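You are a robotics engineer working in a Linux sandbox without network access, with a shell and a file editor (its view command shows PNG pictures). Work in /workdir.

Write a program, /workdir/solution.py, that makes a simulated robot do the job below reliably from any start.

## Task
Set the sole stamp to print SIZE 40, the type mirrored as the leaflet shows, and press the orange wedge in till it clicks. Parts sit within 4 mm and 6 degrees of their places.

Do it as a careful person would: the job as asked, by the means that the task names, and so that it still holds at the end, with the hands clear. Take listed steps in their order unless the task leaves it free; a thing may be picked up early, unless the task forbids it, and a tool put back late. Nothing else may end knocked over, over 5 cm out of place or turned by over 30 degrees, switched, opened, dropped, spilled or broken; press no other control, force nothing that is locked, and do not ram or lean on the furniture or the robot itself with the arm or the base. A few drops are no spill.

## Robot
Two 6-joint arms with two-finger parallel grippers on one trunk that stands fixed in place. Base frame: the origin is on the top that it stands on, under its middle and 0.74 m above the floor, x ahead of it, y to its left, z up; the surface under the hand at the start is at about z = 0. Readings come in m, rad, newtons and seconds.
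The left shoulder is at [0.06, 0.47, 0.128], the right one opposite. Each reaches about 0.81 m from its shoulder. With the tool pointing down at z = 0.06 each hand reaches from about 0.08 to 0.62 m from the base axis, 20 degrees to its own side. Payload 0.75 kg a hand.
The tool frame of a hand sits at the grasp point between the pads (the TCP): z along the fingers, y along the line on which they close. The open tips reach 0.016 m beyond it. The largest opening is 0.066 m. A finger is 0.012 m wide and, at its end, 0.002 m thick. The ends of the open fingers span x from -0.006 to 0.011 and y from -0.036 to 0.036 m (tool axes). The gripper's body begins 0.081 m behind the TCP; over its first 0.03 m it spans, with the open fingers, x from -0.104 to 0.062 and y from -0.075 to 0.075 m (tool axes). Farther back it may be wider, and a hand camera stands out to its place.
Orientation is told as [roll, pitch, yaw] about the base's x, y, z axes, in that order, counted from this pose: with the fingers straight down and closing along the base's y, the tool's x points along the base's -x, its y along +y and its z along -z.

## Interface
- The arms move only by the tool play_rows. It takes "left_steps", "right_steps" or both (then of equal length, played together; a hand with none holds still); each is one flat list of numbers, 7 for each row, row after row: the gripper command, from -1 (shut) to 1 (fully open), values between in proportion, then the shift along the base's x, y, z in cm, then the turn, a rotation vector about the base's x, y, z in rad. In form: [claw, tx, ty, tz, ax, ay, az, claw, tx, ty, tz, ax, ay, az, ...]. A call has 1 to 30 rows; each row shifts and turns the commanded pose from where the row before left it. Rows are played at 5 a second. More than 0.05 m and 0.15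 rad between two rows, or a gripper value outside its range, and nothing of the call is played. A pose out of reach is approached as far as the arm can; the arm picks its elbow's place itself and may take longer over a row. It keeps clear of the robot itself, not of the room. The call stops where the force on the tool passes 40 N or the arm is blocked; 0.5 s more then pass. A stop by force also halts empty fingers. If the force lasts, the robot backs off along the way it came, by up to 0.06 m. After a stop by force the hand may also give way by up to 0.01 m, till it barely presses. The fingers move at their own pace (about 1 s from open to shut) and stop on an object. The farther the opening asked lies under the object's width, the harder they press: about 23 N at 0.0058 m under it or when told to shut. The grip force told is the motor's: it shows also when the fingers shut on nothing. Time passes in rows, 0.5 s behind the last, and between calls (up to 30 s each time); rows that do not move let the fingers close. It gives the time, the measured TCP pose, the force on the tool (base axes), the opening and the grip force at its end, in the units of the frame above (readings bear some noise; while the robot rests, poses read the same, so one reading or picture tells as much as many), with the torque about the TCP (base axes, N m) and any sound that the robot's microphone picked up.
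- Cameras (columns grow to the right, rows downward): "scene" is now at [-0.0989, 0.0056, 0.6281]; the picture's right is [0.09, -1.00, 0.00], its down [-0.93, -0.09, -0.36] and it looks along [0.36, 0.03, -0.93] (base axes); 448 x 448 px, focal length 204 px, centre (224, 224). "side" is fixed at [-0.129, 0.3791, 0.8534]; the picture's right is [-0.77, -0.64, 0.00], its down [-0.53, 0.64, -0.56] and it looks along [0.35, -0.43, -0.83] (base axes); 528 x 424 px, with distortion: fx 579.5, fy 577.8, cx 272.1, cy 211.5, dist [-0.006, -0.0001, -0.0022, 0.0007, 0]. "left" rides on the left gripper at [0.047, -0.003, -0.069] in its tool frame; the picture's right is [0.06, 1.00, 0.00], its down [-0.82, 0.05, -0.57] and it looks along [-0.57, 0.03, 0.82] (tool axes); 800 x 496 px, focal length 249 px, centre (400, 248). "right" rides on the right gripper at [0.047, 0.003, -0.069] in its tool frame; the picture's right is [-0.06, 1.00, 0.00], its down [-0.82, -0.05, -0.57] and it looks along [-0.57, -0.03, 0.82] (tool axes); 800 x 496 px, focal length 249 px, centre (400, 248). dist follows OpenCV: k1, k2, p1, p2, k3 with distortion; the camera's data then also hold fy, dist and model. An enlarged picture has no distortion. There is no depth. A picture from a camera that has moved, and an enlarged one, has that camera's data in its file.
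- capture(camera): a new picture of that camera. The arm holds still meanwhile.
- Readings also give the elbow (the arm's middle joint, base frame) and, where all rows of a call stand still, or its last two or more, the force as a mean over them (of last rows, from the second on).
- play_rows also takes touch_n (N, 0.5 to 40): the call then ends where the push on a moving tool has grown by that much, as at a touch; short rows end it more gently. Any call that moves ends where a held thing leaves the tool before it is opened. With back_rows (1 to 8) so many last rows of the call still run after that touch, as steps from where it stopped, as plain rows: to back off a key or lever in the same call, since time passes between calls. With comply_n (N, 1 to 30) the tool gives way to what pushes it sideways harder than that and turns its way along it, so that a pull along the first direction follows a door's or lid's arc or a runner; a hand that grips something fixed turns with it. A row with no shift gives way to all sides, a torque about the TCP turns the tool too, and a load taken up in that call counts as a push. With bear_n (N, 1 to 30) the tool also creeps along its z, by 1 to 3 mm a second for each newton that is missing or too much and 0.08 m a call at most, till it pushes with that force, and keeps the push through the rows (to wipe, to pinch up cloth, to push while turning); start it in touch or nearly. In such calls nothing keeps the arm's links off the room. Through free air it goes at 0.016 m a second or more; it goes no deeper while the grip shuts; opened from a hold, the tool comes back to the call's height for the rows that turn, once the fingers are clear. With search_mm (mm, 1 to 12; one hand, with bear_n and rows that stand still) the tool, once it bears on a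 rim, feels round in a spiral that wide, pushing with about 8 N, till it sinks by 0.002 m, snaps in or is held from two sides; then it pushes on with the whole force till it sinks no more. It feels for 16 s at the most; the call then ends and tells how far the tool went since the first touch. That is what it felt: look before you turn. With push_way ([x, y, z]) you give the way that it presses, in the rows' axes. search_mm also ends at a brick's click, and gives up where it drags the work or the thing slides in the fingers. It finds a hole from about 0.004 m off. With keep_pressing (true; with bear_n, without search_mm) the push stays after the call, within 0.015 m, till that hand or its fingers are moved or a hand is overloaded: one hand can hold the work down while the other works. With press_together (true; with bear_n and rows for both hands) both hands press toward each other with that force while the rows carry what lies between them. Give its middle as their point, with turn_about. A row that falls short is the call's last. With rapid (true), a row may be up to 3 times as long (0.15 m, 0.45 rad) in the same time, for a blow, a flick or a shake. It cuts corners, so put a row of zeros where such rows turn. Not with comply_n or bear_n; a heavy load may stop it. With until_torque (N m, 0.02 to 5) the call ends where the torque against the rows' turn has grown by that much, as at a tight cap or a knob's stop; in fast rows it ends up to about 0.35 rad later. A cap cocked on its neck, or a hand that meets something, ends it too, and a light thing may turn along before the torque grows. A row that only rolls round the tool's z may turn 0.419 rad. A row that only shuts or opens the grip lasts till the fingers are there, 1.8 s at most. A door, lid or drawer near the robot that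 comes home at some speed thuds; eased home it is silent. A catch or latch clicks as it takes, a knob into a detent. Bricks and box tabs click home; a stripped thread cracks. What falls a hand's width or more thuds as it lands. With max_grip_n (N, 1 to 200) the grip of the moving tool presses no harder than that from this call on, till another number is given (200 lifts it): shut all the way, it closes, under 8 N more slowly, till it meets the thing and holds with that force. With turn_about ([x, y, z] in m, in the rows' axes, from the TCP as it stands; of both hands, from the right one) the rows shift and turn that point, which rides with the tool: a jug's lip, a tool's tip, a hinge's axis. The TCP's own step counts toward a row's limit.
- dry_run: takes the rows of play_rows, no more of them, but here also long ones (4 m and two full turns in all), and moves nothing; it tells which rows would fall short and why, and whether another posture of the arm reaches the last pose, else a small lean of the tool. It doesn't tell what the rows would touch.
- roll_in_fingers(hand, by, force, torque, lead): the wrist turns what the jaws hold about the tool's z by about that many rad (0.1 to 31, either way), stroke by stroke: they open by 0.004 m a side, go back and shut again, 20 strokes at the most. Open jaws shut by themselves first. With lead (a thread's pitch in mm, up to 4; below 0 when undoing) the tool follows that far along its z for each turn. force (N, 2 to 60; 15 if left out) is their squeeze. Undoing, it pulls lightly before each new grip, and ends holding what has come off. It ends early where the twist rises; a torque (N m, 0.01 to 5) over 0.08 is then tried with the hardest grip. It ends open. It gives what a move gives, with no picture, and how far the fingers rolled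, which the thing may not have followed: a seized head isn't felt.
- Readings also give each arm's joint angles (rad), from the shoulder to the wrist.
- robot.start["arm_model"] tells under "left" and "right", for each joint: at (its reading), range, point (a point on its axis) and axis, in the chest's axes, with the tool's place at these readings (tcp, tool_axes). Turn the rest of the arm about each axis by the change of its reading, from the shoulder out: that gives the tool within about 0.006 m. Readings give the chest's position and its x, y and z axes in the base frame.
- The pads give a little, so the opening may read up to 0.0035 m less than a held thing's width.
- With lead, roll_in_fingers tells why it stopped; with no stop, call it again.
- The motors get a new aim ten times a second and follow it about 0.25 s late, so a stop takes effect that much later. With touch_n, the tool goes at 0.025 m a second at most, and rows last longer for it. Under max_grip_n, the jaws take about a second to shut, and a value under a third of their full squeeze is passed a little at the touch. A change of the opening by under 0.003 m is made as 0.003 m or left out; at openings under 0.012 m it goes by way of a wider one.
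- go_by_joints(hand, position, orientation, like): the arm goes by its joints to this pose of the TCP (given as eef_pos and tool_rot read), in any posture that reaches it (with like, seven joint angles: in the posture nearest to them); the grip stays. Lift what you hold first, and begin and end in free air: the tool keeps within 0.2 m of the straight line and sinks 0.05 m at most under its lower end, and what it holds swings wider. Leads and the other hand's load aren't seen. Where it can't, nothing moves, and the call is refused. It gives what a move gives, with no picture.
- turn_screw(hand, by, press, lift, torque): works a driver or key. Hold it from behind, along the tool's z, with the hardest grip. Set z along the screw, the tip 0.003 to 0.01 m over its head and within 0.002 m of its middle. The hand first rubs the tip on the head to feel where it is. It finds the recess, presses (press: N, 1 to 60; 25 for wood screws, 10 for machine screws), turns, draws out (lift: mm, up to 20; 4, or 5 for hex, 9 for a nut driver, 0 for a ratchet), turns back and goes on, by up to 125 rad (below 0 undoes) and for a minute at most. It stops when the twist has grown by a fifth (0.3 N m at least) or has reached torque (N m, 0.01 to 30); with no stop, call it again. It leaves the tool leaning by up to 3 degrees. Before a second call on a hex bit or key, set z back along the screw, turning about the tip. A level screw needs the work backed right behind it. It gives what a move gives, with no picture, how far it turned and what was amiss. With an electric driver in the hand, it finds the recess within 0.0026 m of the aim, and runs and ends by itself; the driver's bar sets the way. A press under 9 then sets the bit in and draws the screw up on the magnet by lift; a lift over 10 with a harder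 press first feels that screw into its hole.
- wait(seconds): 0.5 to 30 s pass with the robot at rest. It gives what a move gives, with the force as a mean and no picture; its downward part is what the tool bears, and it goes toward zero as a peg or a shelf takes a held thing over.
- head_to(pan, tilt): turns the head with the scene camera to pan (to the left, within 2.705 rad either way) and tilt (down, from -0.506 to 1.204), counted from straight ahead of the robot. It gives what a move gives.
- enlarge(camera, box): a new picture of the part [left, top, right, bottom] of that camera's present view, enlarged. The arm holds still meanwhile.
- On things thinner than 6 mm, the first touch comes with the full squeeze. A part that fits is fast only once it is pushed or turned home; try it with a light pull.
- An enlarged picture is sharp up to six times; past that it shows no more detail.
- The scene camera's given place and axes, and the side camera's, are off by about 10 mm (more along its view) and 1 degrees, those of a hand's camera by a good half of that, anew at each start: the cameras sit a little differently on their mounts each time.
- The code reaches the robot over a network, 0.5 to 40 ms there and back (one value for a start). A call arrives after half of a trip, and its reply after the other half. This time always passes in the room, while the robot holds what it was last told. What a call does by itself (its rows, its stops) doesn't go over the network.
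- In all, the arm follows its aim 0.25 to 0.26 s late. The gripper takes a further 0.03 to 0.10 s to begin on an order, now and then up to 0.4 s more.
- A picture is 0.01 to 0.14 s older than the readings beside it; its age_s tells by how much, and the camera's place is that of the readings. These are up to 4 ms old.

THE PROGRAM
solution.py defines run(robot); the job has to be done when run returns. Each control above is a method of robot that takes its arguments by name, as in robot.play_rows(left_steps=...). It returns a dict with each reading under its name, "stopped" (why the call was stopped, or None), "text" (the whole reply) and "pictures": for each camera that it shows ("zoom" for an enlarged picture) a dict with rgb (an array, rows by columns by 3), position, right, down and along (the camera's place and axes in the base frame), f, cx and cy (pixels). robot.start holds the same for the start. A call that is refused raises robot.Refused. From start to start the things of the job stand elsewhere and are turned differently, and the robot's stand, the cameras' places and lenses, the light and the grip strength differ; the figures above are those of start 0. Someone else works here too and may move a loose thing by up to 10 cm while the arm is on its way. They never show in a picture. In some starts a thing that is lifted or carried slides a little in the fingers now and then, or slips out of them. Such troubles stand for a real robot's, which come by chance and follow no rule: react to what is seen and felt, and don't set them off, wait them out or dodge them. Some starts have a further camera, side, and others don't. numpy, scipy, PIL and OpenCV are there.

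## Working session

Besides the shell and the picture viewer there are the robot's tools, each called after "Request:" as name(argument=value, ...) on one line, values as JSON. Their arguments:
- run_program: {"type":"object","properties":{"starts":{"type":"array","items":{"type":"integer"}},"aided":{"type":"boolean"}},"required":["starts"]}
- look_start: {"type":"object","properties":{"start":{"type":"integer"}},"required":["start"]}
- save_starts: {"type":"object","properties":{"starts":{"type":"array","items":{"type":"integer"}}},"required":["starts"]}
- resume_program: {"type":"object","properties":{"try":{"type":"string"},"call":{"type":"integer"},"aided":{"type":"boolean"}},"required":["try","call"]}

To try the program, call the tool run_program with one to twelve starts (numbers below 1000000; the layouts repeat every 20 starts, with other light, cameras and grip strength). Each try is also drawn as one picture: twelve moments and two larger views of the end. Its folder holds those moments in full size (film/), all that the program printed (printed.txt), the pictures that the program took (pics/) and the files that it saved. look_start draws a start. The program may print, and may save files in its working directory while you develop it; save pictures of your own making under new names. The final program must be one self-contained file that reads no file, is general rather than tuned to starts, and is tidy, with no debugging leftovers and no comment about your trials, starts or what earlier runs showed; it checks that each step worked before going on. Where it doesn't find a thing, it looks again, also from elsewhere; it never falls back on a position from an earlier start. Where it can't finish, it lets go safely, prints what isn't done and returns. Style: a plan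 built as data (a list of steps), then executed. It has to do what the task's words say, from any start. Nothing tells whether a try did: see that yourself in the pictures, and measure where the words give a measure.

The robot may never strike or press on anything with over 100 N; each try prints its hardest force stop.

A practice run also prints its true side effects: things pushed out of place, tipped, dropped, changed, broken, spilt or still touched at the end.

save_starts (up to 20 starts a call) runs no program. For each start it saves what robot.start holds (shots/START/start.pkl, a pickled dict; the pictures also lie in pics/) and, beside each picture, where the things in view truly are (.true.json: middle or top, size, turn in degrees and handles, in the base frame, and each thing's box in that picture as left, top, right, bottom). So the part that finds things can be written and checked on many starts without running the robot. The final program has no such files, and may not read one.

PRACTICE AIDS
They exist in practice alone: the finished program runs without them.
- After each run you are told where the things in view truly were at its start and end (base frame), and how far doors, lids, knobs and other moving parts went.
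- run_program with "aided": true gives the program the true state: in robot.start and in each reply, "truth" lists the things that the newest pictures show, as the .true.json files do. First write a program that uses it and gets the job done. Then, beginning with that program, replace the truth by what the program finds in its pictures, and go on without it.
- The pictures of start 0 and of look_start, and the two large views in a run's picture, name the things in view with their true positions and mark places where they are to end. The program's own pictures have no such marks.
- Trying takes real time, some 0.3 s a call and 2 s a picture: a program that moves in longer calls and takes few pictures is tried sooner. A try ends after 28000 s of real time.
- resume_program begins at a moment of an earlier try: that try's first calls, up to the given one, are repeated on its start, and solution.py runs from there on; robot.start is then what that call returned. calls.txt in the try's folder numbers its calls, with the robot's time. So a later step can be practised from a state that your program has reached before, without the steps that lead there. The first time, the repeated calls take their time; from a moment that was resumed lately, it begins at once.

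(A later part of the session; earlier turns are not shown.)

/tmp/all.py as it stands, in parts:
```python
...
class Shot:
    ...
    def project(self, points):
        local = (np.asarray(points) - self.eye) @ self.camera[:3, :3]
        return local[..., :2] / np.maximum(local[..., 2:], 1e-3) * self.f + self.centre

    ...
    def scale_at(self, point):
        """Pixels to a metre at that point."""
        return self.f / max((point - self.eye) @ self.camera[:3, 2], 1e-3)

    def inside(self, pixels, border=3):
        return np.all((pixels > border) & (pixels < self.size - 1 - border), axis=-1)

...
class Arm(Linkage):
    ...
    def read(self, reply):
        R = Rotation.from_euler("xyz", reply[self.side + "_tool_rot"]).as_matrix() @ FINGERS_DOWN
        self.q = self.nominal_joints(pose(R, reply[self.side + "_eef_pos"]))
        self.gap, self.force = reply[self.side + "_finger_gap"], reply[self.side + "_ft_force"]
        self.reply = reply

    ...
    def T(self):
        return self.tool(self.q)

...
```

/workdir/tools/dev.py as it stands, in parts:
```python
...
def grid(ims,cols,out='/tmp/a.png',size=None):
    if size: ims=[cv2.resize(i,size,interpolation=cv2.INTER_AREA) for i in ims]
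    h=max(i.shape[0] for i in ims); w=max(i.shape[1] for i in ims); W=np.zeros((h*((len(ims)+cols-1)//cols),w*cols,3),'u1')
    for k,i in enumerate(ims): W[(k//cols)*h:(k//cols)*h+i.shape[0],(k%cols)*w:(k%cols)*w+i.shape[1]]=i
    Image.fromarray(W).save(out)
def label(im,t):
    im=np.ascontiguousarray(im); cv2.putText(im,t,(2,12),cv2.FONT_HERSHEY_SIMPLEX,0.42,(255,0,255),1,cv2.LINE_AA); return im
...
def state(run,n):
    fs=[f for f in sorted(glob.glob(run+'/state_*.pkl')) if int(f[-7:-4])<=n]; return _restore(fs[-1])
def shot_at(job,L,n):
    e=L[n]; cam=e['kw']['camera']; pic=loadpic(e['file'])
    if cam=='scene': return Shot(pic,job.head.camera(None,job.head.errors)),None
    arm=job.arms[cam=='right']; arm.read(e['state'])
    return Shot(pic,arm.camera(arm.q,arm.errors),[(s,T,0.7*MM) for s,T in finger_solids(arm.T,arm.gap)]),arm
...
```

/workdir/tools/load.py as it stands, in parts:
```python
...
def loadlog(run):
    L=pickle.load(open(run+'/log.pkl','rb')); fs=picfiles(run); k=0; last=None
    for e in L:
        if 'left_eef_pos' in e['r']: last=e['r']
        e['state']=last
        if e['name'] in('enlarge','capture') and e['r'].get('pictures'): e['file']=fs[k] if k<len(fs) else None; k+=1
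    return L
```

```bash
cd /workdir && cat src/j_job.py src/k_plan.py
```

```text
# ---------------------------------------------------------------- the job

TOUCH, MOST_PUSH = 6.0, 28.0


@dataclass
class Load:
    """A piece in a hand: the tool's pose in the piece's frame, and where the tool took it."""

    piece: Piece
    grip: Grip
    hold: np.ndarray
    taken_at: np.ndarray


class Job(Observer):
    def __init__(self, robot):
        super().__init__(robot)
        self.load = None
        self.checked = self.presses = 0
        self.failed_grips = {}

    def find(self, name):
        """The piece of this name, after as many close looks as it takes to be sure of it."""
        for _ in range(8):
            if not self.world.piece(name):
                self.search(name)
            piece = self.world.piece(name)
            if self.settled(piece):
                break
            self.inspect(piece)
        return piece

    def settled(self, piece):
        """Whether more looks at a piece are not worth while."""
        return self.world.sure_of(piece) or piece.looks >= 3

    def is_set(self, name):
        piece = self.world.piece(name)
        return self.world.seated(piece) and self.settled(piece)

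    def locked(self):
        """Whether a click was heard since the type was found to be right."""
        return self.checked >= len(TYPE) and any(arm.clicks for arm in self.arms)

    def move_part(self, name):
        """Bring a part one grip nearer to its place."""
        piece = self.find(name)
        if not self.is_set(name):
            failed = self.failed_grips.setdefault(name, [])
            grip = Planner(self.world, self.arms, piece, failed).next_grip()
            failed.append(piece.T @ grip.hold)
            if self.approach(piece, grip) and not self.is_set(name):
                self.pick_up(piece, grip)
                (self.insert if grip.into_slot else self.set_down)(piece, grip)
                failed.clear()

    def approach(self, piece, grip):
        """Hover over a piece and read it again; tells whether the grip still suits it."""
        arm, part, before = grip.arm, piece.model, piece.T
        load = (part, grip.hold)

        def free():
            return room(arm, self.world.obstacles(without=piece), piece.T @ grip.hold, [grip.opening], load, 0.0)

        planned = free()
        arm.opening = grip.opening
        self.travel(arm, raised(piece.T @ grip.hold))
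        self.examine(arm, piece)
        return (piece.model is part and close_to(piece.T, before, 15 * MM, 20 * DEG)
                and free() > min(planned, LEAST_ROOM) - 0.7 * MM)

    def pick_up(self, piece, grip):
        arm, goal = grip.arm, piece.T @ grip.hold
        top = apply(piece.T, piece.model.corners)[:, 2].max()
        arm.settle(raised(goal, height=top + 7 * MM), 1.2 * MM, 3 * MM)
        arm.glide(goal, 4 * MM, free=False)
        if arm.miss(goal)[2] < 6 * MM or arm.force[2] < TOUCH:
            arm.settle(goal, 1.5 * MM, tries=2)
        if arm.miss(goal)[2] > 4.5 * MM:
            raise Trouble(f"the fingers met something on their way down to the {piece.model.name}")
        inside = inv(arm.T) @ piece.T
        closing = inside[:3, :3] @ grip.hold[:3, 1]
        hold = inv(pose(turn_onto(closing, Y) @ inside[:3, :3], inside[:3, 3] * (1, 0, 1)))
        self.load = Load(piece, grip, hold, arm.T)
        self.checked = min(self.checked, ROW.index(piece.model.name))
        arm.open_to(0.0, grip.width)
        arm.glide(raised(goal, (piece.model, hold)))

    def look_at_load(self, zoom):
        """Refit the carried piece in a new shot; gives the shot and the hold."""
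        load, arm = self.load, self.load.grip.arm
        shot = arm.look(apply(arm.T @ inv(load.hold), (0, 0, 0)), zoom)
        load.hold = self.refit_load(shot, arm.T, load.piece.model, load.hold)
        load.piece.move_to(arm.T @ inv(load.hold))
        return shot, load.hold

    def make_sure_of_room(self, goal, least):
        arm, piece = self.load.grip.arm, self.load.piece
        if room(arm, self.world.obstacles(without=piece), goal, [arm.gap], spare=-0.03) < least:
            raise Trouble(f"the {piece.model.name} has slid too far in the fingers")

    def release(self, opening, resting):
        """Open the fingers, leaving the piece at that pose, and draw the hand up."""
        arm, piece = self.load.grip.arm, self.load.piece
        arm.open_to(opening)
        self.load = None
        piece.move_to(resting)
        arm.glide(raised(arm.T, height=CRUISE + 8 * MM))

    def set_down(self, piece, grip):
        arm, hold = grip.arm, self.load.hold
        self.travel(arm, raised(grip.target @ hold, (piece.model, hold)), piece, hold)
        _, hold = self.look_at_load(2.5)
        goal = grip.target @ hold
        self.make_sure_of_room(goal, 0.0)
        arm.settle(shifted(goal, 8 * MM * Z), 3 * MM, 2 * MM)
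        arm.glide(shifted(goal, -2 * MM * Z), 3 * MM, free=False)
        piece.looks = 0
        self.release(grip.opening, shifted(grip.target, arm.miss(goal)[:3] * (1, 1, 0)))

    def insert(self, piece, grip):
        world, arm, hold, size = self.world, grip.arm, self.load.hold, piece.model.size
        low, high = free_span(world, piece)
        entry = low + size[0] / 2 + np.clip((high - low - size[0]) / 2, 0, ENTRY_GAP)
        spin = np.pi * round(heading(inv(world.holder.T) @ grip.target) / np.pi)

        def slot_pose(x, foot):
            """The piece's pose with its middle at x and its foot so high over the slot's mouth."""
            return world.holder.T @ level_pose(x, 0, foot + size[2] / 2, spin)

        self.travel(arm, raised(slot_pose(entry, 0) @ hold, (piece.model, hold)), piece, hold)
        down = SEAT_LIFT - HOLDER.slot[2]
        for _ in range(4):
            for sideways, least_room in ((3 * MM, -2.5 * MM), (1.1 * MM, -1 * MM)):
                shot, hold = self.look_at_load(1.6)
                self.refit_holder(shot)
                goal = slot_pose(entry, down) @ hold
                self.make_sure_of_room(goal, least_room)
                arm.settle(slot_pose(entry, 5 * MM) @ hold, sideways, 2.5 * MM, 4)
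            arm.glide(goal, 3 * MM, free=False)
            if arm.miss(goal)[2] < 6 * MM:
                break
            arm.glide(raised(goal, (piece.model, hold)))
        else:
            raise Trouble(f"the {piece.model.name} does not enter the slot")
        if piece.model.name != "wedge":
            arm.settle(goal, 3 * MM, tries=2)
            arm.glide(slot_pose(place_of(piece.model.name) - 2 * MM, down) @ hold, 2 * MM, free=False)
        x = apply(inv(world.holder.T) @ arm.T @ inv(hold), (0, 0, 0))[0]
        self.release(size[1] + 10 * MM, slot_pose(max(x, place_of(piece.model.name)), -HOLDER.slot[2]))
        self.examine(arm, piece)

    def check_row(self, names):
        """Read these parts of the row anew, in a view from over the holder."""
        world = self.world
        pieces = [world.piece(name) for name in names]
        bearings = heading(world.holder.T) + np.array([90, -90, 65, -65, 115, -115, 0, 180]) * DEG
        view = self.find_view(world.holder.T[:3, 3], bearings, 72 * DEG, 0.17)
        if not view:
            raise Trouble("no hand can look over the holder")
        view[0].opening = Arm.WIDEST
        self.travel(*view)
        shot = view[0].look(world.holder.T[:3, 3], 2.2)
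        self.refit_holder(shot)
        for piece in [piece for piece in pieces if piece and self.belies(shot, piece)]:
            self.inspect(piece)
        if not all(map(self.is_set, names)):
            raise Trouble("the row is not as it should be")
        if not self.locked():
            for arm in self.arms:
                arm.clicks = 0
        self.checked = len(names)

    def press_wedge(self):
        """Push on the wedge, harder and harder, till it clicks; the fingertips stand apart to keep it upright."""
        wedge = self.world.piece("wedge")
        holds = pressing_holds(self.world, self.arms, wedge)
        arm, hold = holds[self.presses % len(holds)]
        self.presses += 1
        arm.opening = 36 * MM
        self.travel(arm, raised(wedge.T @ hold, height=CRUISE + 8 * MM))
        self.examine(arm, wedge)
        if self.is_set("wedge"):
            arm.open_to(PRESS_GAP)
            top = levelled(wedge.T) @ hold
            arm.settle(shifted(top, 6 * MM * Z), 1 * MM, 2 * MM)
            arm.glide(shifted(top, 0.5 * MM * Z), 2 * MM, free=False)
            touch = arm.T
            for _ in range(9):
                if self.locked() or arm.force[2] > MOST_PUSH or norm(arm.miss(touch)[:2]) > 2.5 * MM:
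                    break
                arm.push(4.0)
            arm.glide(raised(arm.T, height=CRUISE + 8 * MM), 3 * MM)

    def hands_clear(self):
        return self.load is None and all(map(self.parked, self.arms))

    def recover(self):
        """After a trouble: get the hands free, and look at everything again."""
        if not self.locked():
            self.checked = 0
        self.let_go()
        if self.calibrated():
            self.survey()

    def let_go(self):
        """Put back what is still in the fingers, and draw the hands up."""
        for arm in self.arms:
            arm.held_width = None
            if not arm.aim_known:
                arm.back_off(CRUISE)
        if self.load:
            self.put_back(self.load)
        for arm in self.arms:
            if apply(arm.T, FINGERTIP)[2] < CRUISE - 5 * MM:
                arm.glide(raised(arm.T))

    def put_back(self, load):
        """Lower a piece where it was taken or, if no way leads there, where it is; then forget it."""
        arm, piece, goal = load.grip.arm, load.piece, load.taken_at
        arm.open_to(0.0)
        holding, there = arm.gap > 5 * MM, norm(arm.miss(goal)[:3]) < 6 * MM
        if holding and not there:
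            try:
                self.travel(arm, raised(goal, (piece.model, load.hold)), piece, load.hold)
            except NoWay:
                corners = apply(arm.T @ inv(load.hold), piece.model.corners)
                goal = shifted(arm.T, Z * (self.world.floor(corners) - corners[:, 2]).max())
            arm.glide(shifted(goal, 2 * MM * Z), 4 * MM, free=False)
        if holding or there:
            arm.open_to(max(load.grip.opening, arm.gap + 6 * MM))
        self.load = None
        self.world.pieces.remove(piece)


# ---------------------------------------------------------------- the plan

@dataclass(eq=False)
class Step:
    """act(job) makes one attempt, and done(job) tells whether the aim holds; a troubled attempt counts twice."""

    aim: str
    act: object
    done: object
    attempts: int = 8


def setting(name):
    return Step(f"set the {name} into the holder", lambda job: job.move_part(name),
                lambda job: job.locked() or job.is_set(name), 30)


PLAN = [
    Step("calibrate the cameras and arms", Job.calibrate, Job.calibrated),
    *map(setting, TYPE),
    Step("check the type", lambda job: job.check_row(TYPE), lambda job: job.checked >= len(TYPE), 12),
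    setting("wedge"),
    Step("press the wedge in till it clicks", Job.press_wedge, Job.locked),
    Step("check the locked row", lambda job: job.check_row(ROW), lambda job: job.checked == len(ROW), 4),
    Step("take the hands clear", Job.clear_hands, Job.hands_clear),
]


def attempt(job, action):
    """Carry out an action; tells whether it went without trouble."""
    try:
        action(job)
    except (Trouble, job.robot.Refused) as trouble:
        print("Trouble:", trouble)
        return False
    return True


def run(robot):
    """Work on the first step whose aim does not hold, till all do or that step's attempts are used up."""
    job = Job(robot)
    left = {step: step.attempts for step in PLAN}
    while (step := next((step for step in PLAN if not step.done(job)), None)) and left[step] > 0:
        left[step] -= 1
        if not attempt(job, step.act):
            left[step] -= 1
            any(attempt(job, Job.recover) for _ in range(3))
    if step:
        attempt(job, Job.let_go)
        attempt(job, Job.clear_hands)
        print("Not done:", "; ".join(step.aim for step in PLAN if not step.done(job)))
    else:
        print("Done: the type is set and the wedge has clicked in.")
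```

```bash
cd /workdir && cat tools/dev.py && cat exp/dbg.py exp/e8.py exp/e6.py exp/rec.py && cat tools/resume.sh && ls runs/026_start76 | head -40
```

```text
import sys,glob; sys.path.insert(0,'/workdir/tools')
from load import *
for _f in sorted(glob.glob('/workdir/src/*.py')): exec(compile(open(_f).read(),_f,'exec'))
np.set_printoptions(precision=2,suppress=True,linewidth=200)
def draw(shot,items,im=None,k=1):
    if im is None: im=cv2.resize(np.clip(shot.rgb,0,255).astype('u1'),None,fx=k,fy=k,interpolation=cv2.INTER_CUBIC)
    for model,T,*c in items:
        for l in model.lines(apply(np.linalg.inv(T),shot.eye)):
            u=(shot.project(apply(T,np.array(l[:2])))+0.5)*k-0.5
            if np.abs(u).max()<1e5: cv2.line(im,*[tuple((x*16).astype(int).tolist()) for x in u],c[0] if c else (255,0,0),1,cv2.LINE_AA,4)
    return im
def grid(ims,cols,out='/tmp/a.png',size=None):
    if size: ims=[cv2.resize(i,size,interpolation=cv2.INTER_AREA) for i in ims]
    h=max(i.shape[0] for i in ims); w=max(i.shape[1] for i in ims); W=np.zeros((h*((len(ims)+cols-1)//cols),w*cols,3),'u1')
    for k,i in enumerate(ims): W[(k//cols)*h:(k//cols)*h+i.shape[0],(k%cols)*w:(k%cols)*w+i.shape[1]]=i
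    Image.fromarray(W).save(out)
def label(im,t):
    im=np.ascontiguousarray(im); cv2.putText(im,t,(2,12),cv2.FONT_HERSHEY_SIMPLEX,0.42,(255,0,255),1,cv2.LINE_AA); return im
def true_holder(truth):
    th=[t for t in truth if t['name']=='type holder'][0]; Rh=rot(Z*th['yaw']*DEG)
    return pose(Rh,np.array(th['centre'])*[1,1,0]+Rh@[0,-0.015,0.028])
exec(compile(open('/workdir/exp/dbg.py').read().split('import pickle as _pk, os as _os')[1],'dbg','exec')); import pickle as _pk; _REC=[None]
def state(run,n):
    fs=[f for f in sorted(glob.glob(run+'/state_*.pkl')) if int(f[-7:-4])<=n]; return _restore(fs[-1])
def shot_at(job,L,n):
    e=L[n]; cam=e['kw']['camera']; pic=loadpic(e['file'])
    if cam=='scene': return Shot(pic,job.head.camera(None,job.head.errors)),None
    arm=job.arms[cam=='right']; arm.read(e['state'])
    return Shot(pic,arm.camera(arm.q,arm.errors),[(s,T,0.7*MM) for s,T in finger_solids(arm.T,arm.gap)]),arm
def rel(T): return f'{T[:3,3]/MM} up{upward(T).astype(int)} lean{lean(T)/DEG:.1f} hd{heading(T)/DEG:.1f}'
def rd(r): return f'{r.part.name}:{"xyz"[np.abs(upward(r.T)).argmax()]}{int(upward(r.T).sum()):+d}={r.score:.2f}'


import time as _time, traceback as _tb
np.set_printoptions(precision=1,suppress=True,linewidth=220)
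_REC=[None]; _LINES=[]
def _say(*a):
    _LINES.append(f'[{len(_REC[0].log)-1+_OFF[0]}] '+' '.join(str(x) for x in a))
def _rel(T): return f'{T[:3,3]/MM} up{upward(T).astype(int)} lean{lean(T)/DEG:.1f} hd{heading(T)/DEG:.1f}'
def _rd(r): return f'{r.part.name}:{"xyz"[np.abs(upward(r.T)).argmax()]}{int(upward(r.T).sum()):+d}={r.score:.2f}'
def _pc(p): return f'{p.model.name} {_rel(p.T)} '+' '.join(_rd(r) for r in sorted(p.readings,key=lambda r:-r.score)[:3])
_NAME={'Z':'letter z','S':'letter s','E':'letter e','I':'letter i','4':'figure four','0':'figure nought','spacer':'type spacer','wedge':'lock wedge','7':'figure seven','R':'letter r','3':'figure three','L':'letter l'}
def _err(part,T):
    for t in _REC[0].log[-1]['r'].get('truth') or []:
        if t['name'].startswith(_NAME[part.name]): return f"ERR{(T[:3,3]-t['centre'])/MM} tilt {angle(T[:3,2],Z)/DEG:.0f}/{t['tilt']}"
    return ''
def _hook(cls,name,after=None,before=None):
    f=getattr(cls,name)
    def g(self,*a,**k):
        if before: before(self,*a,**k)
        r=f(self,*a,**k)
        if after: after(self,r,*a,**k)
        return r
    setattr(cls,name,g)
_hook(Calibration,'add',lambda s,r,v,t,sh,fit:_say('sight',getattr(v,'side','head'),type(t.model).__name__ if t else 'fingers',f'{fit.support:.2f} {fit.seen:.2f}',(difference(fit.T,t.T if t else v.T))*1000))
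_hook(Calibration,'solve',lambda s,r:_LINES.__setitem__(-1,_LINES[-1]+f' chi {r.max():.1f}/{len(r)}'))
_hook(Observer,'calibrate',lambda s,r:[_say('errors',v.errors*1000) for v in s.arms+[s.head]]+[_say('holder',_rel(s.world.holder.T))])
_hook(Observer,'survey',lambda s,r:[_say('  survey',_pc(p),s.world.sure_of(p),_err(p.model,p.T)) for p in s.world.pieces if p not in _B['old']]+[_say('  gone',p.model.name) for p in _B['old'] if p not in s.world.pieces],lambda s:_B.update(old=list(s.world.pieces)))
_hook(Observer,'search',None,lambda s,n:_say('SEARCH',n))
_hook(Observer,'inspect',None,lambda s,p:_say('inspect',p.model.name))
_B={}
_hook(Observer,'reread',lambda s,r,a,p:_say('examined',_pc(p),'moved',difference(p.T,_B['T'])*1000,_err(p.model,p.T),('inholder '+_rel(shifted(s.world.in_holder(p),-X*place_of(p.model.name)))) if p in s.world.in_slot() and p.model.name in ROW else ''),lambda s,a,p:_B.update(T=p.T))
_hook(Observer,'belies',lambda s,r,a,p:_say('  BELIED' if r else '  kept',p.model.name,'moved',difference(p.T,_B['T'])*1000,_err(p.model,p.T),('inholder '+_rel(shifted(s.world.in_holder(p),-X*place_of(p.model.name)))) if p in s.world.in_slot() and p.model.name in ROW else ''),lambda s,a,p:_B.update(T=p.T))
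_hook(World,'move_holder',None,lambda s,T:_say('  holder moved',difference(T,s.holder.T)*1000))
_hook(Planner,'next_grip',lambda s,g:_say('PLAN',s.part.name,g.arm.side,'slot' if g.into_slot else 'down '+_rel(g.target),f'pitch {angle((s.piece.T@g.hold)[:3,2],-Z)/DEG:.0f} tip',apply(g.hold,FINGERTIP)/MM,f'open {g.opening/MM:.0f} cost {g.cost/MM:.1f}'))
_rl=Observer.refit_load; Observer.refit_load=lambda s,*a:_rl(*a)
_hook(Observer,'refit_load',lambda s,r,sh,T,p,h:_say('  load',difference(inv(r),inv(h))*1000,f'gap {s.load.grip.arm.gap/MM:.1f}',_err(p,T@inv(r)),'score %.2f'%judged(sh,p,refine(sh,p,T@inv(r),stiffness(1e-4,1e-3),(2,)),()).score))
def _gl(s,r,goal,step=0,free=True):
    if not free: _say('  contact glide miss',s.miss(goal)*1000,'F',np.array(s.reply[s.side+'_ft_force']))
_hook(Arm,'glide',_gl)
_hook(Arm,'settle',lambda s,r,goal,*a,**k:_say('  settled',s.miss(goal)*1000))
_hook(Arm,'open_to',lambda s,r,o,h=None:_say(f'  gap {s.gap/MM:.1f} asked {o/MM:.0f} force',s.reply[s.side+'_grip_force']))
def _pl(s,r,*a,**k):
    if 'heard' in s.reply['text']: _say('  HEARD',[l for l in s.reply['text'].split('\n') if 'heard' in l])
    extra=[l for l in s.reply['text'].split('\n') if not l.startswith(('left_','right_','clock','chest','head'))]
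    extra=[l for l in extra if l.strip() and not l.startswith('Played')]
    if extra and (s.reply.get('sound') or s.reply.get('sounds') or any('short' in l or 'sound' in l.lower() for l in extra)): _say('  TEXT',extra)
_hook(Arm,'play',_pl)
_TI=Trouble.__init__
def _ti(self,*a): _say('TROUBLE',*a); _TI(self,*a)
Trouble.__init__=_ti
_hook(Arm,'push',lambda s,r,f:_say('  push',s.side,apply(s.T,FINGERTIP)/MM,s.force,'clicks',s.clicks,[t['tilt'] for t in s.reply.get('truth') or [] if t['name']=='lock wedge']))
_hook(Arm,'back_off',lambda s,r,h:_say('  back_off',apply(s.T,FINGERTIP)/MM))
_hook(Job,'check_row',None,lambda s,c:_say('CHECK',c))
_hook(Job,'let_go',None,lambda s:_say('LETGO',s.load and (s.load.piece.model.name,s.load.grip.arm.gap)))
def _finish(robot):
    open('trace.txt','w').write('\n'.join(_LINES)+'\n'); robot.save()


import pickle as _pk, os as _os
def _shared():
    d={('part',k):v for k,v in PARTS.items()}; d.update({('m','H'):HOLDER,('m','B'):BOARD,('m','L'):LEAFLET,('robot',):_REC[0]})
    d.update({('cls',k):v for k,v in globals().items() if isinstance(v,type) and v.__module__==Job.__module__}); return d
def _dump(job):
    ids={id(v):k for k,v in _shared().items()}
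    class P(_pk.Pickler):
        def persistent_id(s,o): return ids.get(id(o))
        def reducer_override(s,o):
            if id(type(o)) in ids: return _new,(type(o),),o.__dict__
            return NotImplemented
    ids[id(_new)]=('new',)
    ls=[(v,v.lens,getattr(v,'reply',None)) for v in job.arms+([job.head] if job.head else [])]
    for v,l,r in ls:
        v.lens=dict(l,rgb=np.zeros(np.shape(l['rgb'])[:2]+(0,)))
        if r: v.reply={k:x for k,x in r.items() if k not in('pictures','truth')}
    try:
        with open(f'state_{len(_REC[0].log)-1+_OFF[0]:03d}.pkl','wb') as f: P(f).dump(job)
    finally:
        for v,l,r in ls: v.lens=l
def _new(c): return c.__new__(c)
_OFF=[0]
def _restore(path):
    d=_shared(); d[('new',)]=_new
    class U(_pk.Unpickler):
        def persistent_load(s,k): return d[k]
    _OFF[0]=int(path[-7:-4])
    return U(open(path,'rb')).load()
_run=run; _att=attempt; _NT=[0]; _LIMIT=[9]
def attempt(job,action):
    _dump(job); ok=_att(job,action); _NT[0]+=not ok
    if _NT[0]>=_LIMIT[0]: raise RuntimeError('too many troubles')
    return ok
def run(robot):
    robot=_REC[0]=Recorder(robot); t0=_time.process_time()
    try: _run(robot)
    except Exception: print(_tb.format_exc()[-700:])
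    finally: _finish(robot); print('cpu',round(_time.process_time()-t0))
_LIMIT[0]=15; _DROPPED=set(); _lal=Job.look_at_load
def _drop(self,zoom):
    load=self.load; arm=load.grip.arm; name=load.piece.model.name
    rng=_B.setdefault('rng',np.random.default_rng(int(arm.gap*1e6+abs(arm.q[0])*1e4)))
    if load.grip.into_slot and name not in _DROPPED:
        _DROPPED.add(name)
        if rng.random()<0.6:
            off=rng.uniform(-1,1,3)*(0.02,0.02,0)*rng.choice([0.2,1]); _say('DROP',name,off/MM)
            arm.glide(shifted(arm.T,off)); arm.open_to(arm.gap+8*MM); raise Trouble('dropped '+name)
    return _lal(self,zoom)
Job.look_at_load=_drop
_run=run; _att=attempt; _NT=[0]; _LIMIT=[9]
def attempt(job,action):
    _dump(job); ok=_att(job,action); _NT[0]+=not ok
    if _NT[0]>=_LIMIT[0]: raise RuntimeError('too many troubles')
    return ok
def run(robot):
    robot=_REC[0]=Recorder(robot); t0=_time.process_time()
    try: _run(robot)
    except Exception: print(_tb.format_exc()[-700:])
    finally: _finish(robot); print('cpu',round(_time.process_time()-t0))


import pickle as _pickle
class Recorder:
    def __init__(s,robot):
        s._r=robot; s.start=robot.start; s.Refused=robot.Refused; s.log=[]; s.tag=None; s._add('start',{},robot.start)
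    def _add(s,name,kw,r):
        d={k:v for k,v in r.items() if k!='pictures'}
        d['pictures']={c:{k:v for k,v in p.items() if k!='rgb'} for c,p in r.get('pictures',{}).items()}
        s.log.append(dict(n=len(s.log),name=name,kw=kw,r=d,tag=s.tag))
    def __getattr__(s,name):
        f=getattr(s._r,name)
        def call(**kw):
            r=f(**kw); s._add(name,kw,r); return r
        return call
    def save(s,**extra):
        _pickle.dump(s.log,open('log.pkl','wb'))
        if extra: _pickle.dump(extra,open('extra.pkl','wb'))
#!/bin/sh
# usage: resume.sh RUN STATE  -> solution.py continuing from that dumped state
cd /workdir; cat src/*.py exp/rec.py exp/dbg.py exp/e6.py > solution.py
cat >> solution.py <<X
_JI=Job.__init__
def _ji(self,robot):
    self.__dict__.update(_restore('/workdir/runs/$1/state_$2.pkl').__dict__)
    for arm in self.arms:
        if arm.side+'_eef_pos' in robot.start: arm.read(robot.start)
Job.__init__=_ji
X
python3 -c "import solution" && wc -l solution.py
calls.txt
film
film.png
log.pkl
pics
printed.txt
solution.py
state_000.pkl
state_037.pkl
state_054.pkl
state_061.pkl
state_080.pkl
state_097.pkl
state_119.pkl
state_135.pkl
state_150.pkl
state_171.pkl
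state_184.pkl
state_189.pkl
state_207.pkl
state_219.pkl
state_224.pkl
state_265.pkl
state_277.pkl
state_282.pkl
state_293.pkl
state_295.pkl
state_296.pkl
state_297.pkl
state_298.pkl
state_299.pkl
state_300.pkl
state_301.pkl
state_302.pkl
state_303.pkl
state_304.pkl
trace.txt
```

```bash
cd /workdir && for s in 76 5 10 14 19; do echo "=== $s"; tail -25 runs/026_start$s/trace.txt | cut -c1-220; done
```

```text
=== 76
[289]   kept Z moved [-0.  -0.1  0.  -0.6  0.7 -5.3] ERR[ 1.2 -2.4 -0.2] tilt 0/0 inholder [ 0.4 -0.   1. ] up[0 0 1] lean0.2 hd-0.4
[289]   kept I moved [-0.1 -0.1  0.  -0.6  0.7  1.3] ERR[ 1.  -3.3 -0.2] tilt 0/0 inholder [0.5 0.4 1. ] up[0 0 1] lean0.2 hd-0.0
[289] inspect S
[293] examined 3 [155.7 321.2  21. ] up[0 0 1] lean0.0 hd-90.1 3:z+1=0.77 3:z+1=0.76 4:x-1=0.29 moved [   1.5    0.2   -2.6   -7.7 2216.3 2216.3] ERR[ 0.7 -2.8  0. ] tilt 0/0 
[293] TROUBLE no way to grip the S
[293] LETGO None
[295] TROUBLE no way to grip the S
[295] LETGO None
[296] TROUBLE no way to grip the S
[296] LETGO None
[297] TROUBLE no way to grip the S
[297] LETGO None
[298] TROUBLE no way to grip the S
[298] LETGO None
[299] TROUBLE no way to grip the S
[299] LETGO None
[300] TROUBLE no way to grip the S
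[300] LETGO None
[301] TROUBLE no way to grip the S
[301] LETGO None
[302] TROUBLE no way to grip the S
[302] LETGO None
[303] TROUBLE no way to grip the S
[303] LETGO None
[304] TROUBLE no way to grip the S
=== 5
[633] LETGO None
[637] SEARCH spacer
[731] TROUBLE the spacer is nowhere to be seen
[731] LETGO None
[736] SEARCH spacer
[830] TROUBLE the spacer is nowhere to be seen
[830] LETGO None
[834] SEARCH spacer
[928] TROUBLE the spacer is nowhere to be seen
[928] LETGO None
[932] SEARCH spacer
[1026] TROUBLE the spacer is nowhere to be seen
[1026] LETGO None
[1030] SEARCH spacer
[1124] inspect spacer
[1127] TROUBLE the spacer is not where it was
[1127] LETGO None
[1131] SEARCH spacer
[1225] TROUBLE the spacer is nowhere to be seen
[1225] LETGO None
[1229] SEARCH spacer
[1323] TROUBLE the spacer is nowhere to be seen
[1323] LETGO None
[1327] SEARCH spacer
[1421] TROUBLE the spacer is nowhere to be seen
=== 10
[119] LETGO None
[122]   survey 4 [249.6  22.4  28.2] up[-1  0  0] lean17.3 hd15.7 S:x+1=0.42 3:y-1=0.37 3:y+1=0.37 False ERR[ 3.6 -0.6 -7.8] tilt 87/36
[122] inspect 4
[124]   holder moved [ 0.1 -0.1 -0.2  0.9 -1.1  1.3]
[124] TROUBLE the 4 is not where it was
[124] LETGO None
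[127]   survey 4 [250.6  22.5  28.9] up[ 0 -1  0] lean18.0 hd-173.3 3:y-1=0.35 3:y+1=0.35 4:y-1=0.34 False ERR[ 4.6 -0.5 -7.1] tilt 92/36
[127] inspect 4
[129]   holder moved [-0.3  0.7  0.7 -7.1  0.1 -4.7]
[129] TROUBLE the 4 is not where it was
[129] LETGO None
[132]   survey 4 [249.2  22.4  29.7] up[ 0 -1  0] lean18.4 hd-174.2 4:y-1=0.37 4:y+1=0.37 3:x+1=0.36 False ERR[ 3.2 -0.6 -6.3] tilt 92/36
[132] inspect 4
[135]   holder moved [0.7 0.1 0.2 2.7 1.5 0.5]
[135] TROUBLE the 4 is not where it was
[135] LETGO None
[139]   survey 4 [250.2  22.5  29.7] up[ 0 -1  0] lean17.5 hd-172.8 3:x+1=0.38 3:x-1=0.38 S:y+1=0.35 False ERR[ 4.2 -0.5 -6.3] tilt 91/36
[139] inspect 4
[141]   holder moved [-0.7 -0.2  0.1 -3.2 -0.9 -0.3]
[141] TROUBLE the 4 is not where it was
[141] LETGO None
[144]   survey 4 [248.1  22.3  29. ] up[1 0 0] lean16.6 hd-163.9 4:x+1=0.40 4:x-1=0.40 L:y-1=0.38 False ERR[ 2.1 -0.7 -7. ] tilt 93/36
[144] inspect 4
[147]   holder moved [ 0.7  0.4 -0.2  2.9  1.6  2. ]
[147] TROUBLE the 4 is not where it was
=== 14
[518] SEARCH E
[610] TROUBLE the E is nowhere to be seen
[610] LETGO None
[613] SEARCH E
[646] inspect E
[649]   holder moved [  0.1   1.2   0.3  13.3 -11.   -1.9]
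[649] TROUBLE the E is not where it was
[649] LETGO None
[653] SEARCH E
[745] TROUBLE the E is nowhere to be seen
[745] LETGO None
[748] SEARCH E
[840] TROUBLE the E is nowhere to be seen
[840] LETGO None
[843] SEARCH E
[935] TROUBLE the E is nowhere to be seen
[935] LETGO None
[938] SEARCH E
[1030] TROUBLE the E is nowhere to be seen
[1030] LETGO None
[1033] SEARCH E
[1125] TROUBLE the E is nowhere to be seen
[1125] LETGO None
[1128] SEARCH E
[1220] TROUBLE the E is nowhere to be seen
=== 19
[207]   kept 0 moved [ -0.6  -0.6  -0.3   5.9   2.2 -24.5] ERR[-2.1 -5.9  0.1] tilt 0/0 inholder [-0.3  0.3  0.6] up[0 0 1] lean0.6 hd-0.3
[207]   kept spacer moved [-1.9  0.8 -0.1  5.9  2.2 -2.4] ERR[-1.7 -4.7 -0.4] tilt 0/0 inholder [-0.1 -0.  -0.7] up[0 0 1] lean0.6 hd0.3
[207] PLAN E left down [368. 108.  13.] up[0 0 1] lean0.0 hd-134.0 pitch 56 tip [-2.  0.  3.] open 36 cost 7.3
[210]   holder moved [ 0.   0.1 -0.2  3.3  0.9 -3.1]
[210] examined E [318.1  49.5  28.9] up[1 0 0] lean43.0 hd-133.9 E:x+1=0.66 E:x-1=0.14 L:x+1=0.08 moved [  -1.3   -1.8   -0.8 -100.1   40.5   21.9] ERR[-2.9 -4.5 -0.1] tilt 47/47 inholder [ 6.5 -1.7  1. ] up[1 0 0] lean4
[210]   kept 4 moved [0. 0. 0. 0. 0. 0.] ERR[-2.6 -4.8 -0.2] tilt 0/0 inholder [0.1 0.2 0.7] up[0 0 1] lean0.6 hd-0.3
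[210]   kept 0 moved [-0.3  0.2  0.2 -3.3 -0.9  7.7] ERR[-2.5 -5.7 -0.1] tilt 0/0 inholder [0.1 0.4 0.8] up[0 0 1] lean0.4 hd0.1
[210]   kept spacer moved [-0.2  0.1  0.1 -3.3 -1.  20.8] ERR[-1.9 -4.6 -0.6] tilt 0/0 inholder [ 0.1  0.1 -0.6] up[0 0 1] lean0.4 hd1.5
[210] TROUBLE no way to grip the E
[210] LETGO None
[212] TROUBLE no way to grip the E
[212] LETGO None
[213] TROUBLE no way to grip the E
[213] LETGO None
[214] TROUBLE no way to grip the E
[214] LETGO None
[215] TROUBLE no way to grip the E
[215] LETGO None
[216] TROUBLE no way to grip the E
[216] LETGO None
[217] TROUBLE no way to grip the E
[217] LETGO None
[218] TROUBLE no way to grip the E
[218] LETGO None
[219] LETGO None
```

```bash
cd /workdir && cat tools/load.py && for s in 76 5 10 14 19; do echo "=== $s"; grep -n "DROP" runs/026_start$s/trace.txt; done; grep -n -A22 "DROP spacer" runs/026_start5/trace.txt | cut -c1-200; grep -n -A25 "DROP S" runs/026_start76/trace.txt | cut -c1-200
```

```text
import glob, json, pickle, os
import numpy as np
from PIL import Image
def loadpic(f):
    d=json.load(open(f[:-4]+'.json'))
    d={k:(np.array(v) if isinstance(v,list) else v) for k,v in d.items()}
    d['rgb']=np.array(Image.open(f).convert('RGB')); d['file']=f
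    return d
def picfiles(run):
    return [f for f in sorted(glob.glob(run+'/pics/*.png'),key=lambda f:int(os.path.basename(f).split('_')[0])) if not os.path.basename(f).startswith('000_')]
def loadlog(run):
    L=pickle.load(open(run+'/log.pkl','rb')); fs=picfiles(run); k=0; last=None
    for e in L:
        if 'left_eef_pos' in e['r']: last=e['r']
        e['state']=last
        if e['name'] in('enlarge','capture') and e['r'].get('pictures'): e['file']=fs[k] if k<len(fs) else None; k+=1
    return L
=== 76
37:[52] DROP 0 [-3.7 -1.9  0. ]
152:[182] DROP Z [  3.4 -13.3   0. ]
192:[217] DROP I [-18.8  18.2   0. ]
235:[275] DROP S [-1.5  2.7  0. ]
=== 5
37:[56] DROP 0 [-12.1   4.   -0. ]
111:[136] DROP spacer [-1.1  1.1  0. ]
=== 10
38:[55] DROP 0 [-1.5  2.3 -0. ]
54:[70] DROP 4 [-17.2   3.6  -0. ]
=== 14
37:[53] DROP 0 [-2.4 -2.3  0. ]
273:[335] DROP I [-18.4   0.2   0. ]
=== 19
79:[89] DROP spacer [3.2 3.1 0. ]
128:[150] DROP E [-0.9 -2.9 -0. ]
111:[136] DROP spacer [-1.1  1.1  0. ]
112-[138]   gap 28.9 asked 29 force 0.0
113-[138] TROUBLE dropped spacer
114-[138] LETGO ('spacer', 0.0289)
115-[139]   gap 0.0 asked 0 force 26.0
116-[144] SEARCH spacer
117-[238] TROUBLE the spacer is nowhere to be seen
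118-[238] LETGO None
119-[242] SEARCH spacer
120-[336] TROUBLE the spacer is nowhere to be seen
121-[336] LETGO None
122-[340] SEARCH spacer
123-[434] TROUBLE the spacer is nowhere to be seen
124-[434] LETGO None
125-[438] SEARCH spacer
126-[532] TROUBLE the spacer is nowhere to be seen
127-[532] LETGO None
128-[536] SEARCH spacer
129-[630] inspect spacer
130-[633] TROUBLE the spacer is not where it was
131-[633] LETGO None
132-[637] SEARCH spacer
133-[731] TROUBLE the spacer is nowhere to be seen
235:[275] DROP S [-1.5  2.7  0. ]
236-[277]   gap 29.1 asked 29 force 0.0
237-[277] TROUBLE dropped S
238-[277] LETGO ('S', 0.0291)
239-[278]   gap 0.0 asked 0 force 25.6
240-[282]   survey 3 [141.2  55.1  26.1] up[-1  0  0] lean0.0 hd-172.9 4:x-1=0.51 4:x+1=0.51 3:x-1=0.47 False ERR[ -13.8 -268.9    5.1] tilt 90/0
241-[282] inspect S
242-[285] examined 3 [156.2 321.8  21. ] up[0 0 1] lean0.0 hd-89.9 3:z+1=0.81 3:z+1=0.81 3:z+1=0.26 moved [  -4.6   -2.1    5.    -3.8 2220.6 2220.6] ERR[ 1.2 -2.2  0. ] tilt 0/0 
243-[285] inspect S
244-[287] examined 3 [156.  320.9  21. ] up[0 0 1] lean0.0 hd-90.1 3:z+1=0.84 3:z+1=0.84 3:z+1=0.28 moved [    3.5    -0.3    -0.8     2.6 -2217.8  2217.8] ERR[ 1.  -3.1  0. ] tilt 0/0 
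245-[287] inspect S
246-[289]   holder moved [ 0.   0.4 -0.3  0.6 -0.7 -0.9]
247-[289] examined 4 [210.1  78.2  28.8] up[0 0 1] lean0.0 hd-161.6 4:z+1=0.90 S:z-1=-0.14 0:z-1=-0.18 moved [    0.5     0.2    -0.    991.9 -2980.     -0.5] ERR[ 1.1 -2.8 -0.2] tilt 0/0 inholder [ 0
248-[289]   kept E moved [ 0.7  0.2 -0.  -0.6  0.7 -2.8] ERR[ 1.8 -3.1 -0.2] tilt 0/0 inholder [ 0.3 -0.4  1. ] up[0 0 1] lean0.2 hd-0.3
249-[289]   kept 0 moved [ 0.6  0.1 -0.3 -0.1  5.   2.7] ERR[ 1.5 -2.9 -0.2] tilt 0/0 inholder [0.1 0.3 0.9] up[0 0 1] lean0.2 hd0.1
250-[289]   kept spacer moved [-0.2 -0.  -0.  -0.6  0.7  4.5] ERR[ 1.3 -2.3 -0.7] tilt 0/0 inholder [ 0.2 -0.3 -0.5] up[0 0 1] lean0.2 hd-179.9
251-[289]   kept Z moved [-0.  -0.1  0.  -0.6  0.7 -5.3] ERR[ 1.2 -2.4 -0.2] tilt 0/0 inholder [ 0.4 -0.   1. ] up[0 0 1] lean0.2 hd-0.4
252-[289]   kept I moved [-0.1 -0.1  0.  -0.6  0.7  1.3] ERR[ 1.  -3.3 -0.2] tilt 0/0 inholder [0.5 0.4 1. ] up[0 0 1] lean0.2 hd-0.0
253-[289] inspect S
254-[293] examined 3 [155.7 321.2  21. ] up[0 0 1] lean0.0 hd-90.1 3:z+1=0.77 3:z+1=0.76 4:x-1=0.29 moved [   1.5    0.2   -2.6   -7.7 2216.3 2216.3] ERR[ 0.7 -2.8  0. ] tilt 0/0 
255-[293] TROUBLE no way to grip the S
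256-[293] LETGO None
257-[295] TROUBLE no way to grip the S
258-[295] LETGO None
259-[296] TROUBLE no way to grip the S
260-[296] LETGO None
```

```bash
cd /workdir && grep -n -A45 "DROP I" runs/026_start14/trace.txt | cut -c1-210; grep -n -A30 "DROP E" runs/026_start19/trace.txt | cut -c1-210
```

```text
273:[335] DROP I [-18.4   0.2   0. ]
274-[337]   gap 28.9 asked 29 force 0.0
275-[337] TROUBLE dropped I
276-[337] LETGO ('I', 0.0289)
277-[338]   gap 0.0 asked 0 force 26.0
278-[341]   survey S [ 412.5 -165.3   21. ] up[0 0 1] lean0.0 hd76.4 S:z+1=0.89 0:z+1=0.42 S:y+1=0.40 True ERR[ 3.5 -3.3  0. ] tilt 0/0
279-[341]   gone S
280-[341] SEARCH I
281-[433] TROUBLE the I is nowhere to be seen
282-[433] LETGO None
283-[436] SEARCH I
284-[466] inspect I
285-[469]   holder moved [ 0.2 -0.1  0.2 -1.4 -7.7 -0.2]
286-[469] TROUBLE the I is not where it was
287-[469] LETGO None
288-[472] SEARCH I
289-[505] inspect I
290-[508] examined R [ 379.3 -222.5   21. ] up[0 0 1] lean0.0 hd-90.5 R:z+1=0.76 R:y-1=0.16 R:y+1=0.16 moved [   -5.6     3.8     7.5 -1250.1 -1149.4 -1160.8] ERR[ 2.3 -2.5  0. ] tilt 0/0 
291-[508] inspect I
292-[510] examined L [ 308.1 -221.4   21. ] up[0 0 1] lean0.0 hd-90.5 L:z+1=0.88 E:z+1=0.27 E:z-1=0.03 moved [   -1.3    -0.5    -0.     -3.2 -3141.6     0. ] ERR[ 3.1 -1.4  0. ] tilt 0/0 
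293-[510] inspect I
294-[514]   holder moved [-0.2 -0.8 -0.4 -6.5  5.4  0.1]
295-[514] TROUBLE the I is not where it was
296-[514] LETGO None
297-[518]   gone E
298-[518] SEARCH E
299-[610] TROUBLE the E is nowhere to be seen
300-[610] LETGO None
301-[613] SEARCH E
302-[646] inspect E
303-[649]   holder moved [  0.1   1.2   0.3  13.3 -11.   -1.9]
304-[649] TROUBLE the E is not where it was
305-[649] LETGO None
306-[653] SEARCH E
307-[745] TROUBLE the E is nowhere to be seen
308-[745] LETGO None
309-[748] SEARCH E
310-[840] TROUBLE the E is nowhere to be seen
311-[840] LETGO None
312-[843] SEARCH E
313-[935] TROUBLE the E is nowhere to be seen
314-[935] LETGO None
315-[938] SEARCH E
316-[1030] TROUBLE the E is nowhere to be seen
317-[1030] LETGO None
318-[1033] SEARCH E
128:[150] DROP E [-0.9 -2.9 -0. ]
129-[152]   gap 29.3 asked 29 force 0.0
130-[152] TROUBLE dropped E
131-[152] LETGO ('E', 0.0293)
132-[153]   gap 0.0 asked 0 force 14.7
133-[157]   survey E [320.   51.1  29.8] up[1 0 0] lean35.6 hd-133.9 E:x+1=0.75 E:x-1=0.75 0:x+1=0.72 False ERR[-1.  -2.9  0.8] tilt 126/47
134-[157] inspect E
135-[160]   holder moved [-0.3  1.5 -1.2 -0.5  2.4  0.5]
136-[160] examined L [317.3  48.6  30.4] up[-1  0  0] lean21.0 hd57.4 L:x-1=0.48 E:x-1=0.36 7:x+1=0.21 moved [   -2.4    -4.      1.9 -1892.8 -1941.5 -1446.4] ERR[ 62.3 218.6   9.4] tilt 111/0 
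137-[160]   kept 4 moved [ 1.1 -0.6  0.   0.5 -2.4  6. ] ERR[-1.4 -3.9 -0.8] tilt 0/0 inholder [-0.8 -0.6  1. ] up[0 0 1] lean0.4 hd0.2
138-[160]   kept 0 moved [ 1.3 -0.9  0.1  0.5 -2.4  4. ] ERR[-0.9 -5.  -0.8] tilt 0/0 inholder [-1.2 -0.5  1.1] up[0 0 1] lean0.4 hd0.2
139-[160]   kept spacer moved [  1.7  -0.8   0.    0.4  -2.4 -25.2] ERR[-0.7 -4.1 -1.3] tilt 0/0 inholder [-1.1 -0.5 -0.5] up[0 0 1] lean0.4 hd-1.6
140-[160] inspect E
141-[162]   holder moved [-0.3 -0.6  0.7 -7.2  7.4  2. ]
142-[162] examined L [319.   52.3  28.8] up[-1  0  0] lean32.9 hd53.5 L:x-1=0.54 E:x-1=0.46 7:x+1=0.37 moved [   2.4    4.7   -2.7  161.7 -148.   -10. ] ERR[ 64.  222.3   7.8] tilt 123/0 
143-[162]   kept 4 moved [-0.9  0.4  0.   7.2 -7.4 -4.1] ERR[-2.5 -4.1 -0.2] tilt 0/0 inholder [ 0.1 -0.3  1.1] up[0 0 1] lean0.2 hd-0.1
144-[162]   kept 0 moved [-1.3  0.3  0.   7.2 -7.4  0.1] ERR[-2.4 -5.2 -0.2] tilt 0/0 inholder [-0.   0.2  1.1] up[0 0 1] lean0.2 hd0.2
145-[162]   kept spacer moved [-1.1  0.6  0.   7.3 -7.3 30.9] ERR[-2.  -4.1 -0.7] tilt 0/0 inholder [ 0.1 -0.1 -0.5] up[0 0 1] lean0.2 hd0.2
146-[162] PLAN E left down [368. 108.   7.] up[-1  0  0] lean0.0 hd57.4 pitch 33 tip [2.5 0.  8. ] open 36 cost 6.9
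147-[164]   holder moved [-0.2  0.2 -0.  -3.   1.8 -0.6]
148-[164] examined E [319.3  52.1  29.9] up[-1  0  0] lean39.8 hd51.3 E:x-1=0.62 L:x-1=0.60 L:x+1=0.49 moved [   0.8    0.3    0.4   67.2 -102.5  -22.7] ERR[-1.7 -1.9  0.9] tilt 130/47 inholder [ 6.8 -4.5  2.1]
149-[164]   kept 4 moved [-0.1  0.3 -0.   3.  -1.8 -2.2] ERR[-2.8 -3.6 -0.2] tilt 0/0 inholder [ 0.4 -0.4  1. ] up[0 0 1] lean0.4 hd-0.2
150-[164]   kept 0 moved [ 0.7  0.5 -0.   3.  -1.7 10.3] ERR[-2.  -4.6 -0.2] tilt 0/0 inholder [-0.2 -0.7  1. ] up[0 0 1] lean0.4 hd0.8
151-[164]   kept spacer moved [-0.2 -0.2 -0.   3.  -1.8 -8.9] ERR[-2.4 -4.2 -0.7] tilt 0/0 inholder [ 0.1  0.1 -0.5] up[0 0 1] lean0.4 hd-0.3
152-[166]   settled [ 0.2  0.6 -0.9  2.7  0.8 -2.8]
153-[167]   contact glide miss [  1.2  -0.9  20.   -0.8 -28.    2.5] F [-4.4  5.4 18.8]
154-[167] TROUBLE the fingers met something on their way down to the E
155-[167] LETGO None
156-[171] PLAN E left down [368. 108.   7.] up[-1  0  0] lean0.0 hd97.7 pitch 25 tip [ 2.5  0.  -8. ] open 30 cost 8.7
157-[173]   holder moved [ 0.3 -0.4  0.3 -4.8  3.8 -0.5]
158-[173] examined E [321.3  54.3  31.6] up[ 0  0 -1] lean40.9 hd56.7 E:z-1=0.46 L:z-1=0.41 E:z-1=0.35 moved [  1.6   2.6   1.4 178.4 -58.9  36.7] ERR[0.3 0.3 2.6] tilt 139/47 inholder [ 7.4 -7.5  3.6] up[ 0  0
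```

```bash
cd /workdir && cat > /tmp/v.py <<'E'
exec(open('/workdir/tools/dev.py').read())
ims=[]
for run,st,rng in (('runs/026_start76',277,(278,284)),('runs/026_start5',138,(139,146)),('runs/026_start10',119,(119,125)),('runs/026_start14',337,(338,342)),('runs/026_start14',466,(466,470)),('runs/026_start5',630,(630,634)),('runs/026_start19',157,(157,161))):
    L=loadlog(run); job=state(run,st)
    for n in range(*rng):
        if L[n].get('file'):
            shot,arm=shot_at(job,L,n)
            c=shot.project(job.world.holder.T[:3,3]); s=shot.scale_at(job.world.holder.T[:3,3])
            if not shot.inside(c): continue
            h=0.095*s
            M=np.array([[240/h,0,240-240/h*c[0]],[0,240/h,200-240/h*c[1]]])
            im=cv2.warpAffine(np.clip(shot.rgb,0,255).astype('u1'),M,(480,400),flags=cv2.INTER_CUBIC)
            ims.append(label(im,f'{run[-7:]} {n} {L[n]["kw"]["camera"]}'))
print(len(ims)); grid(ims[:12],4)
E
python3 /tmp/v.py
```

```text
15
```

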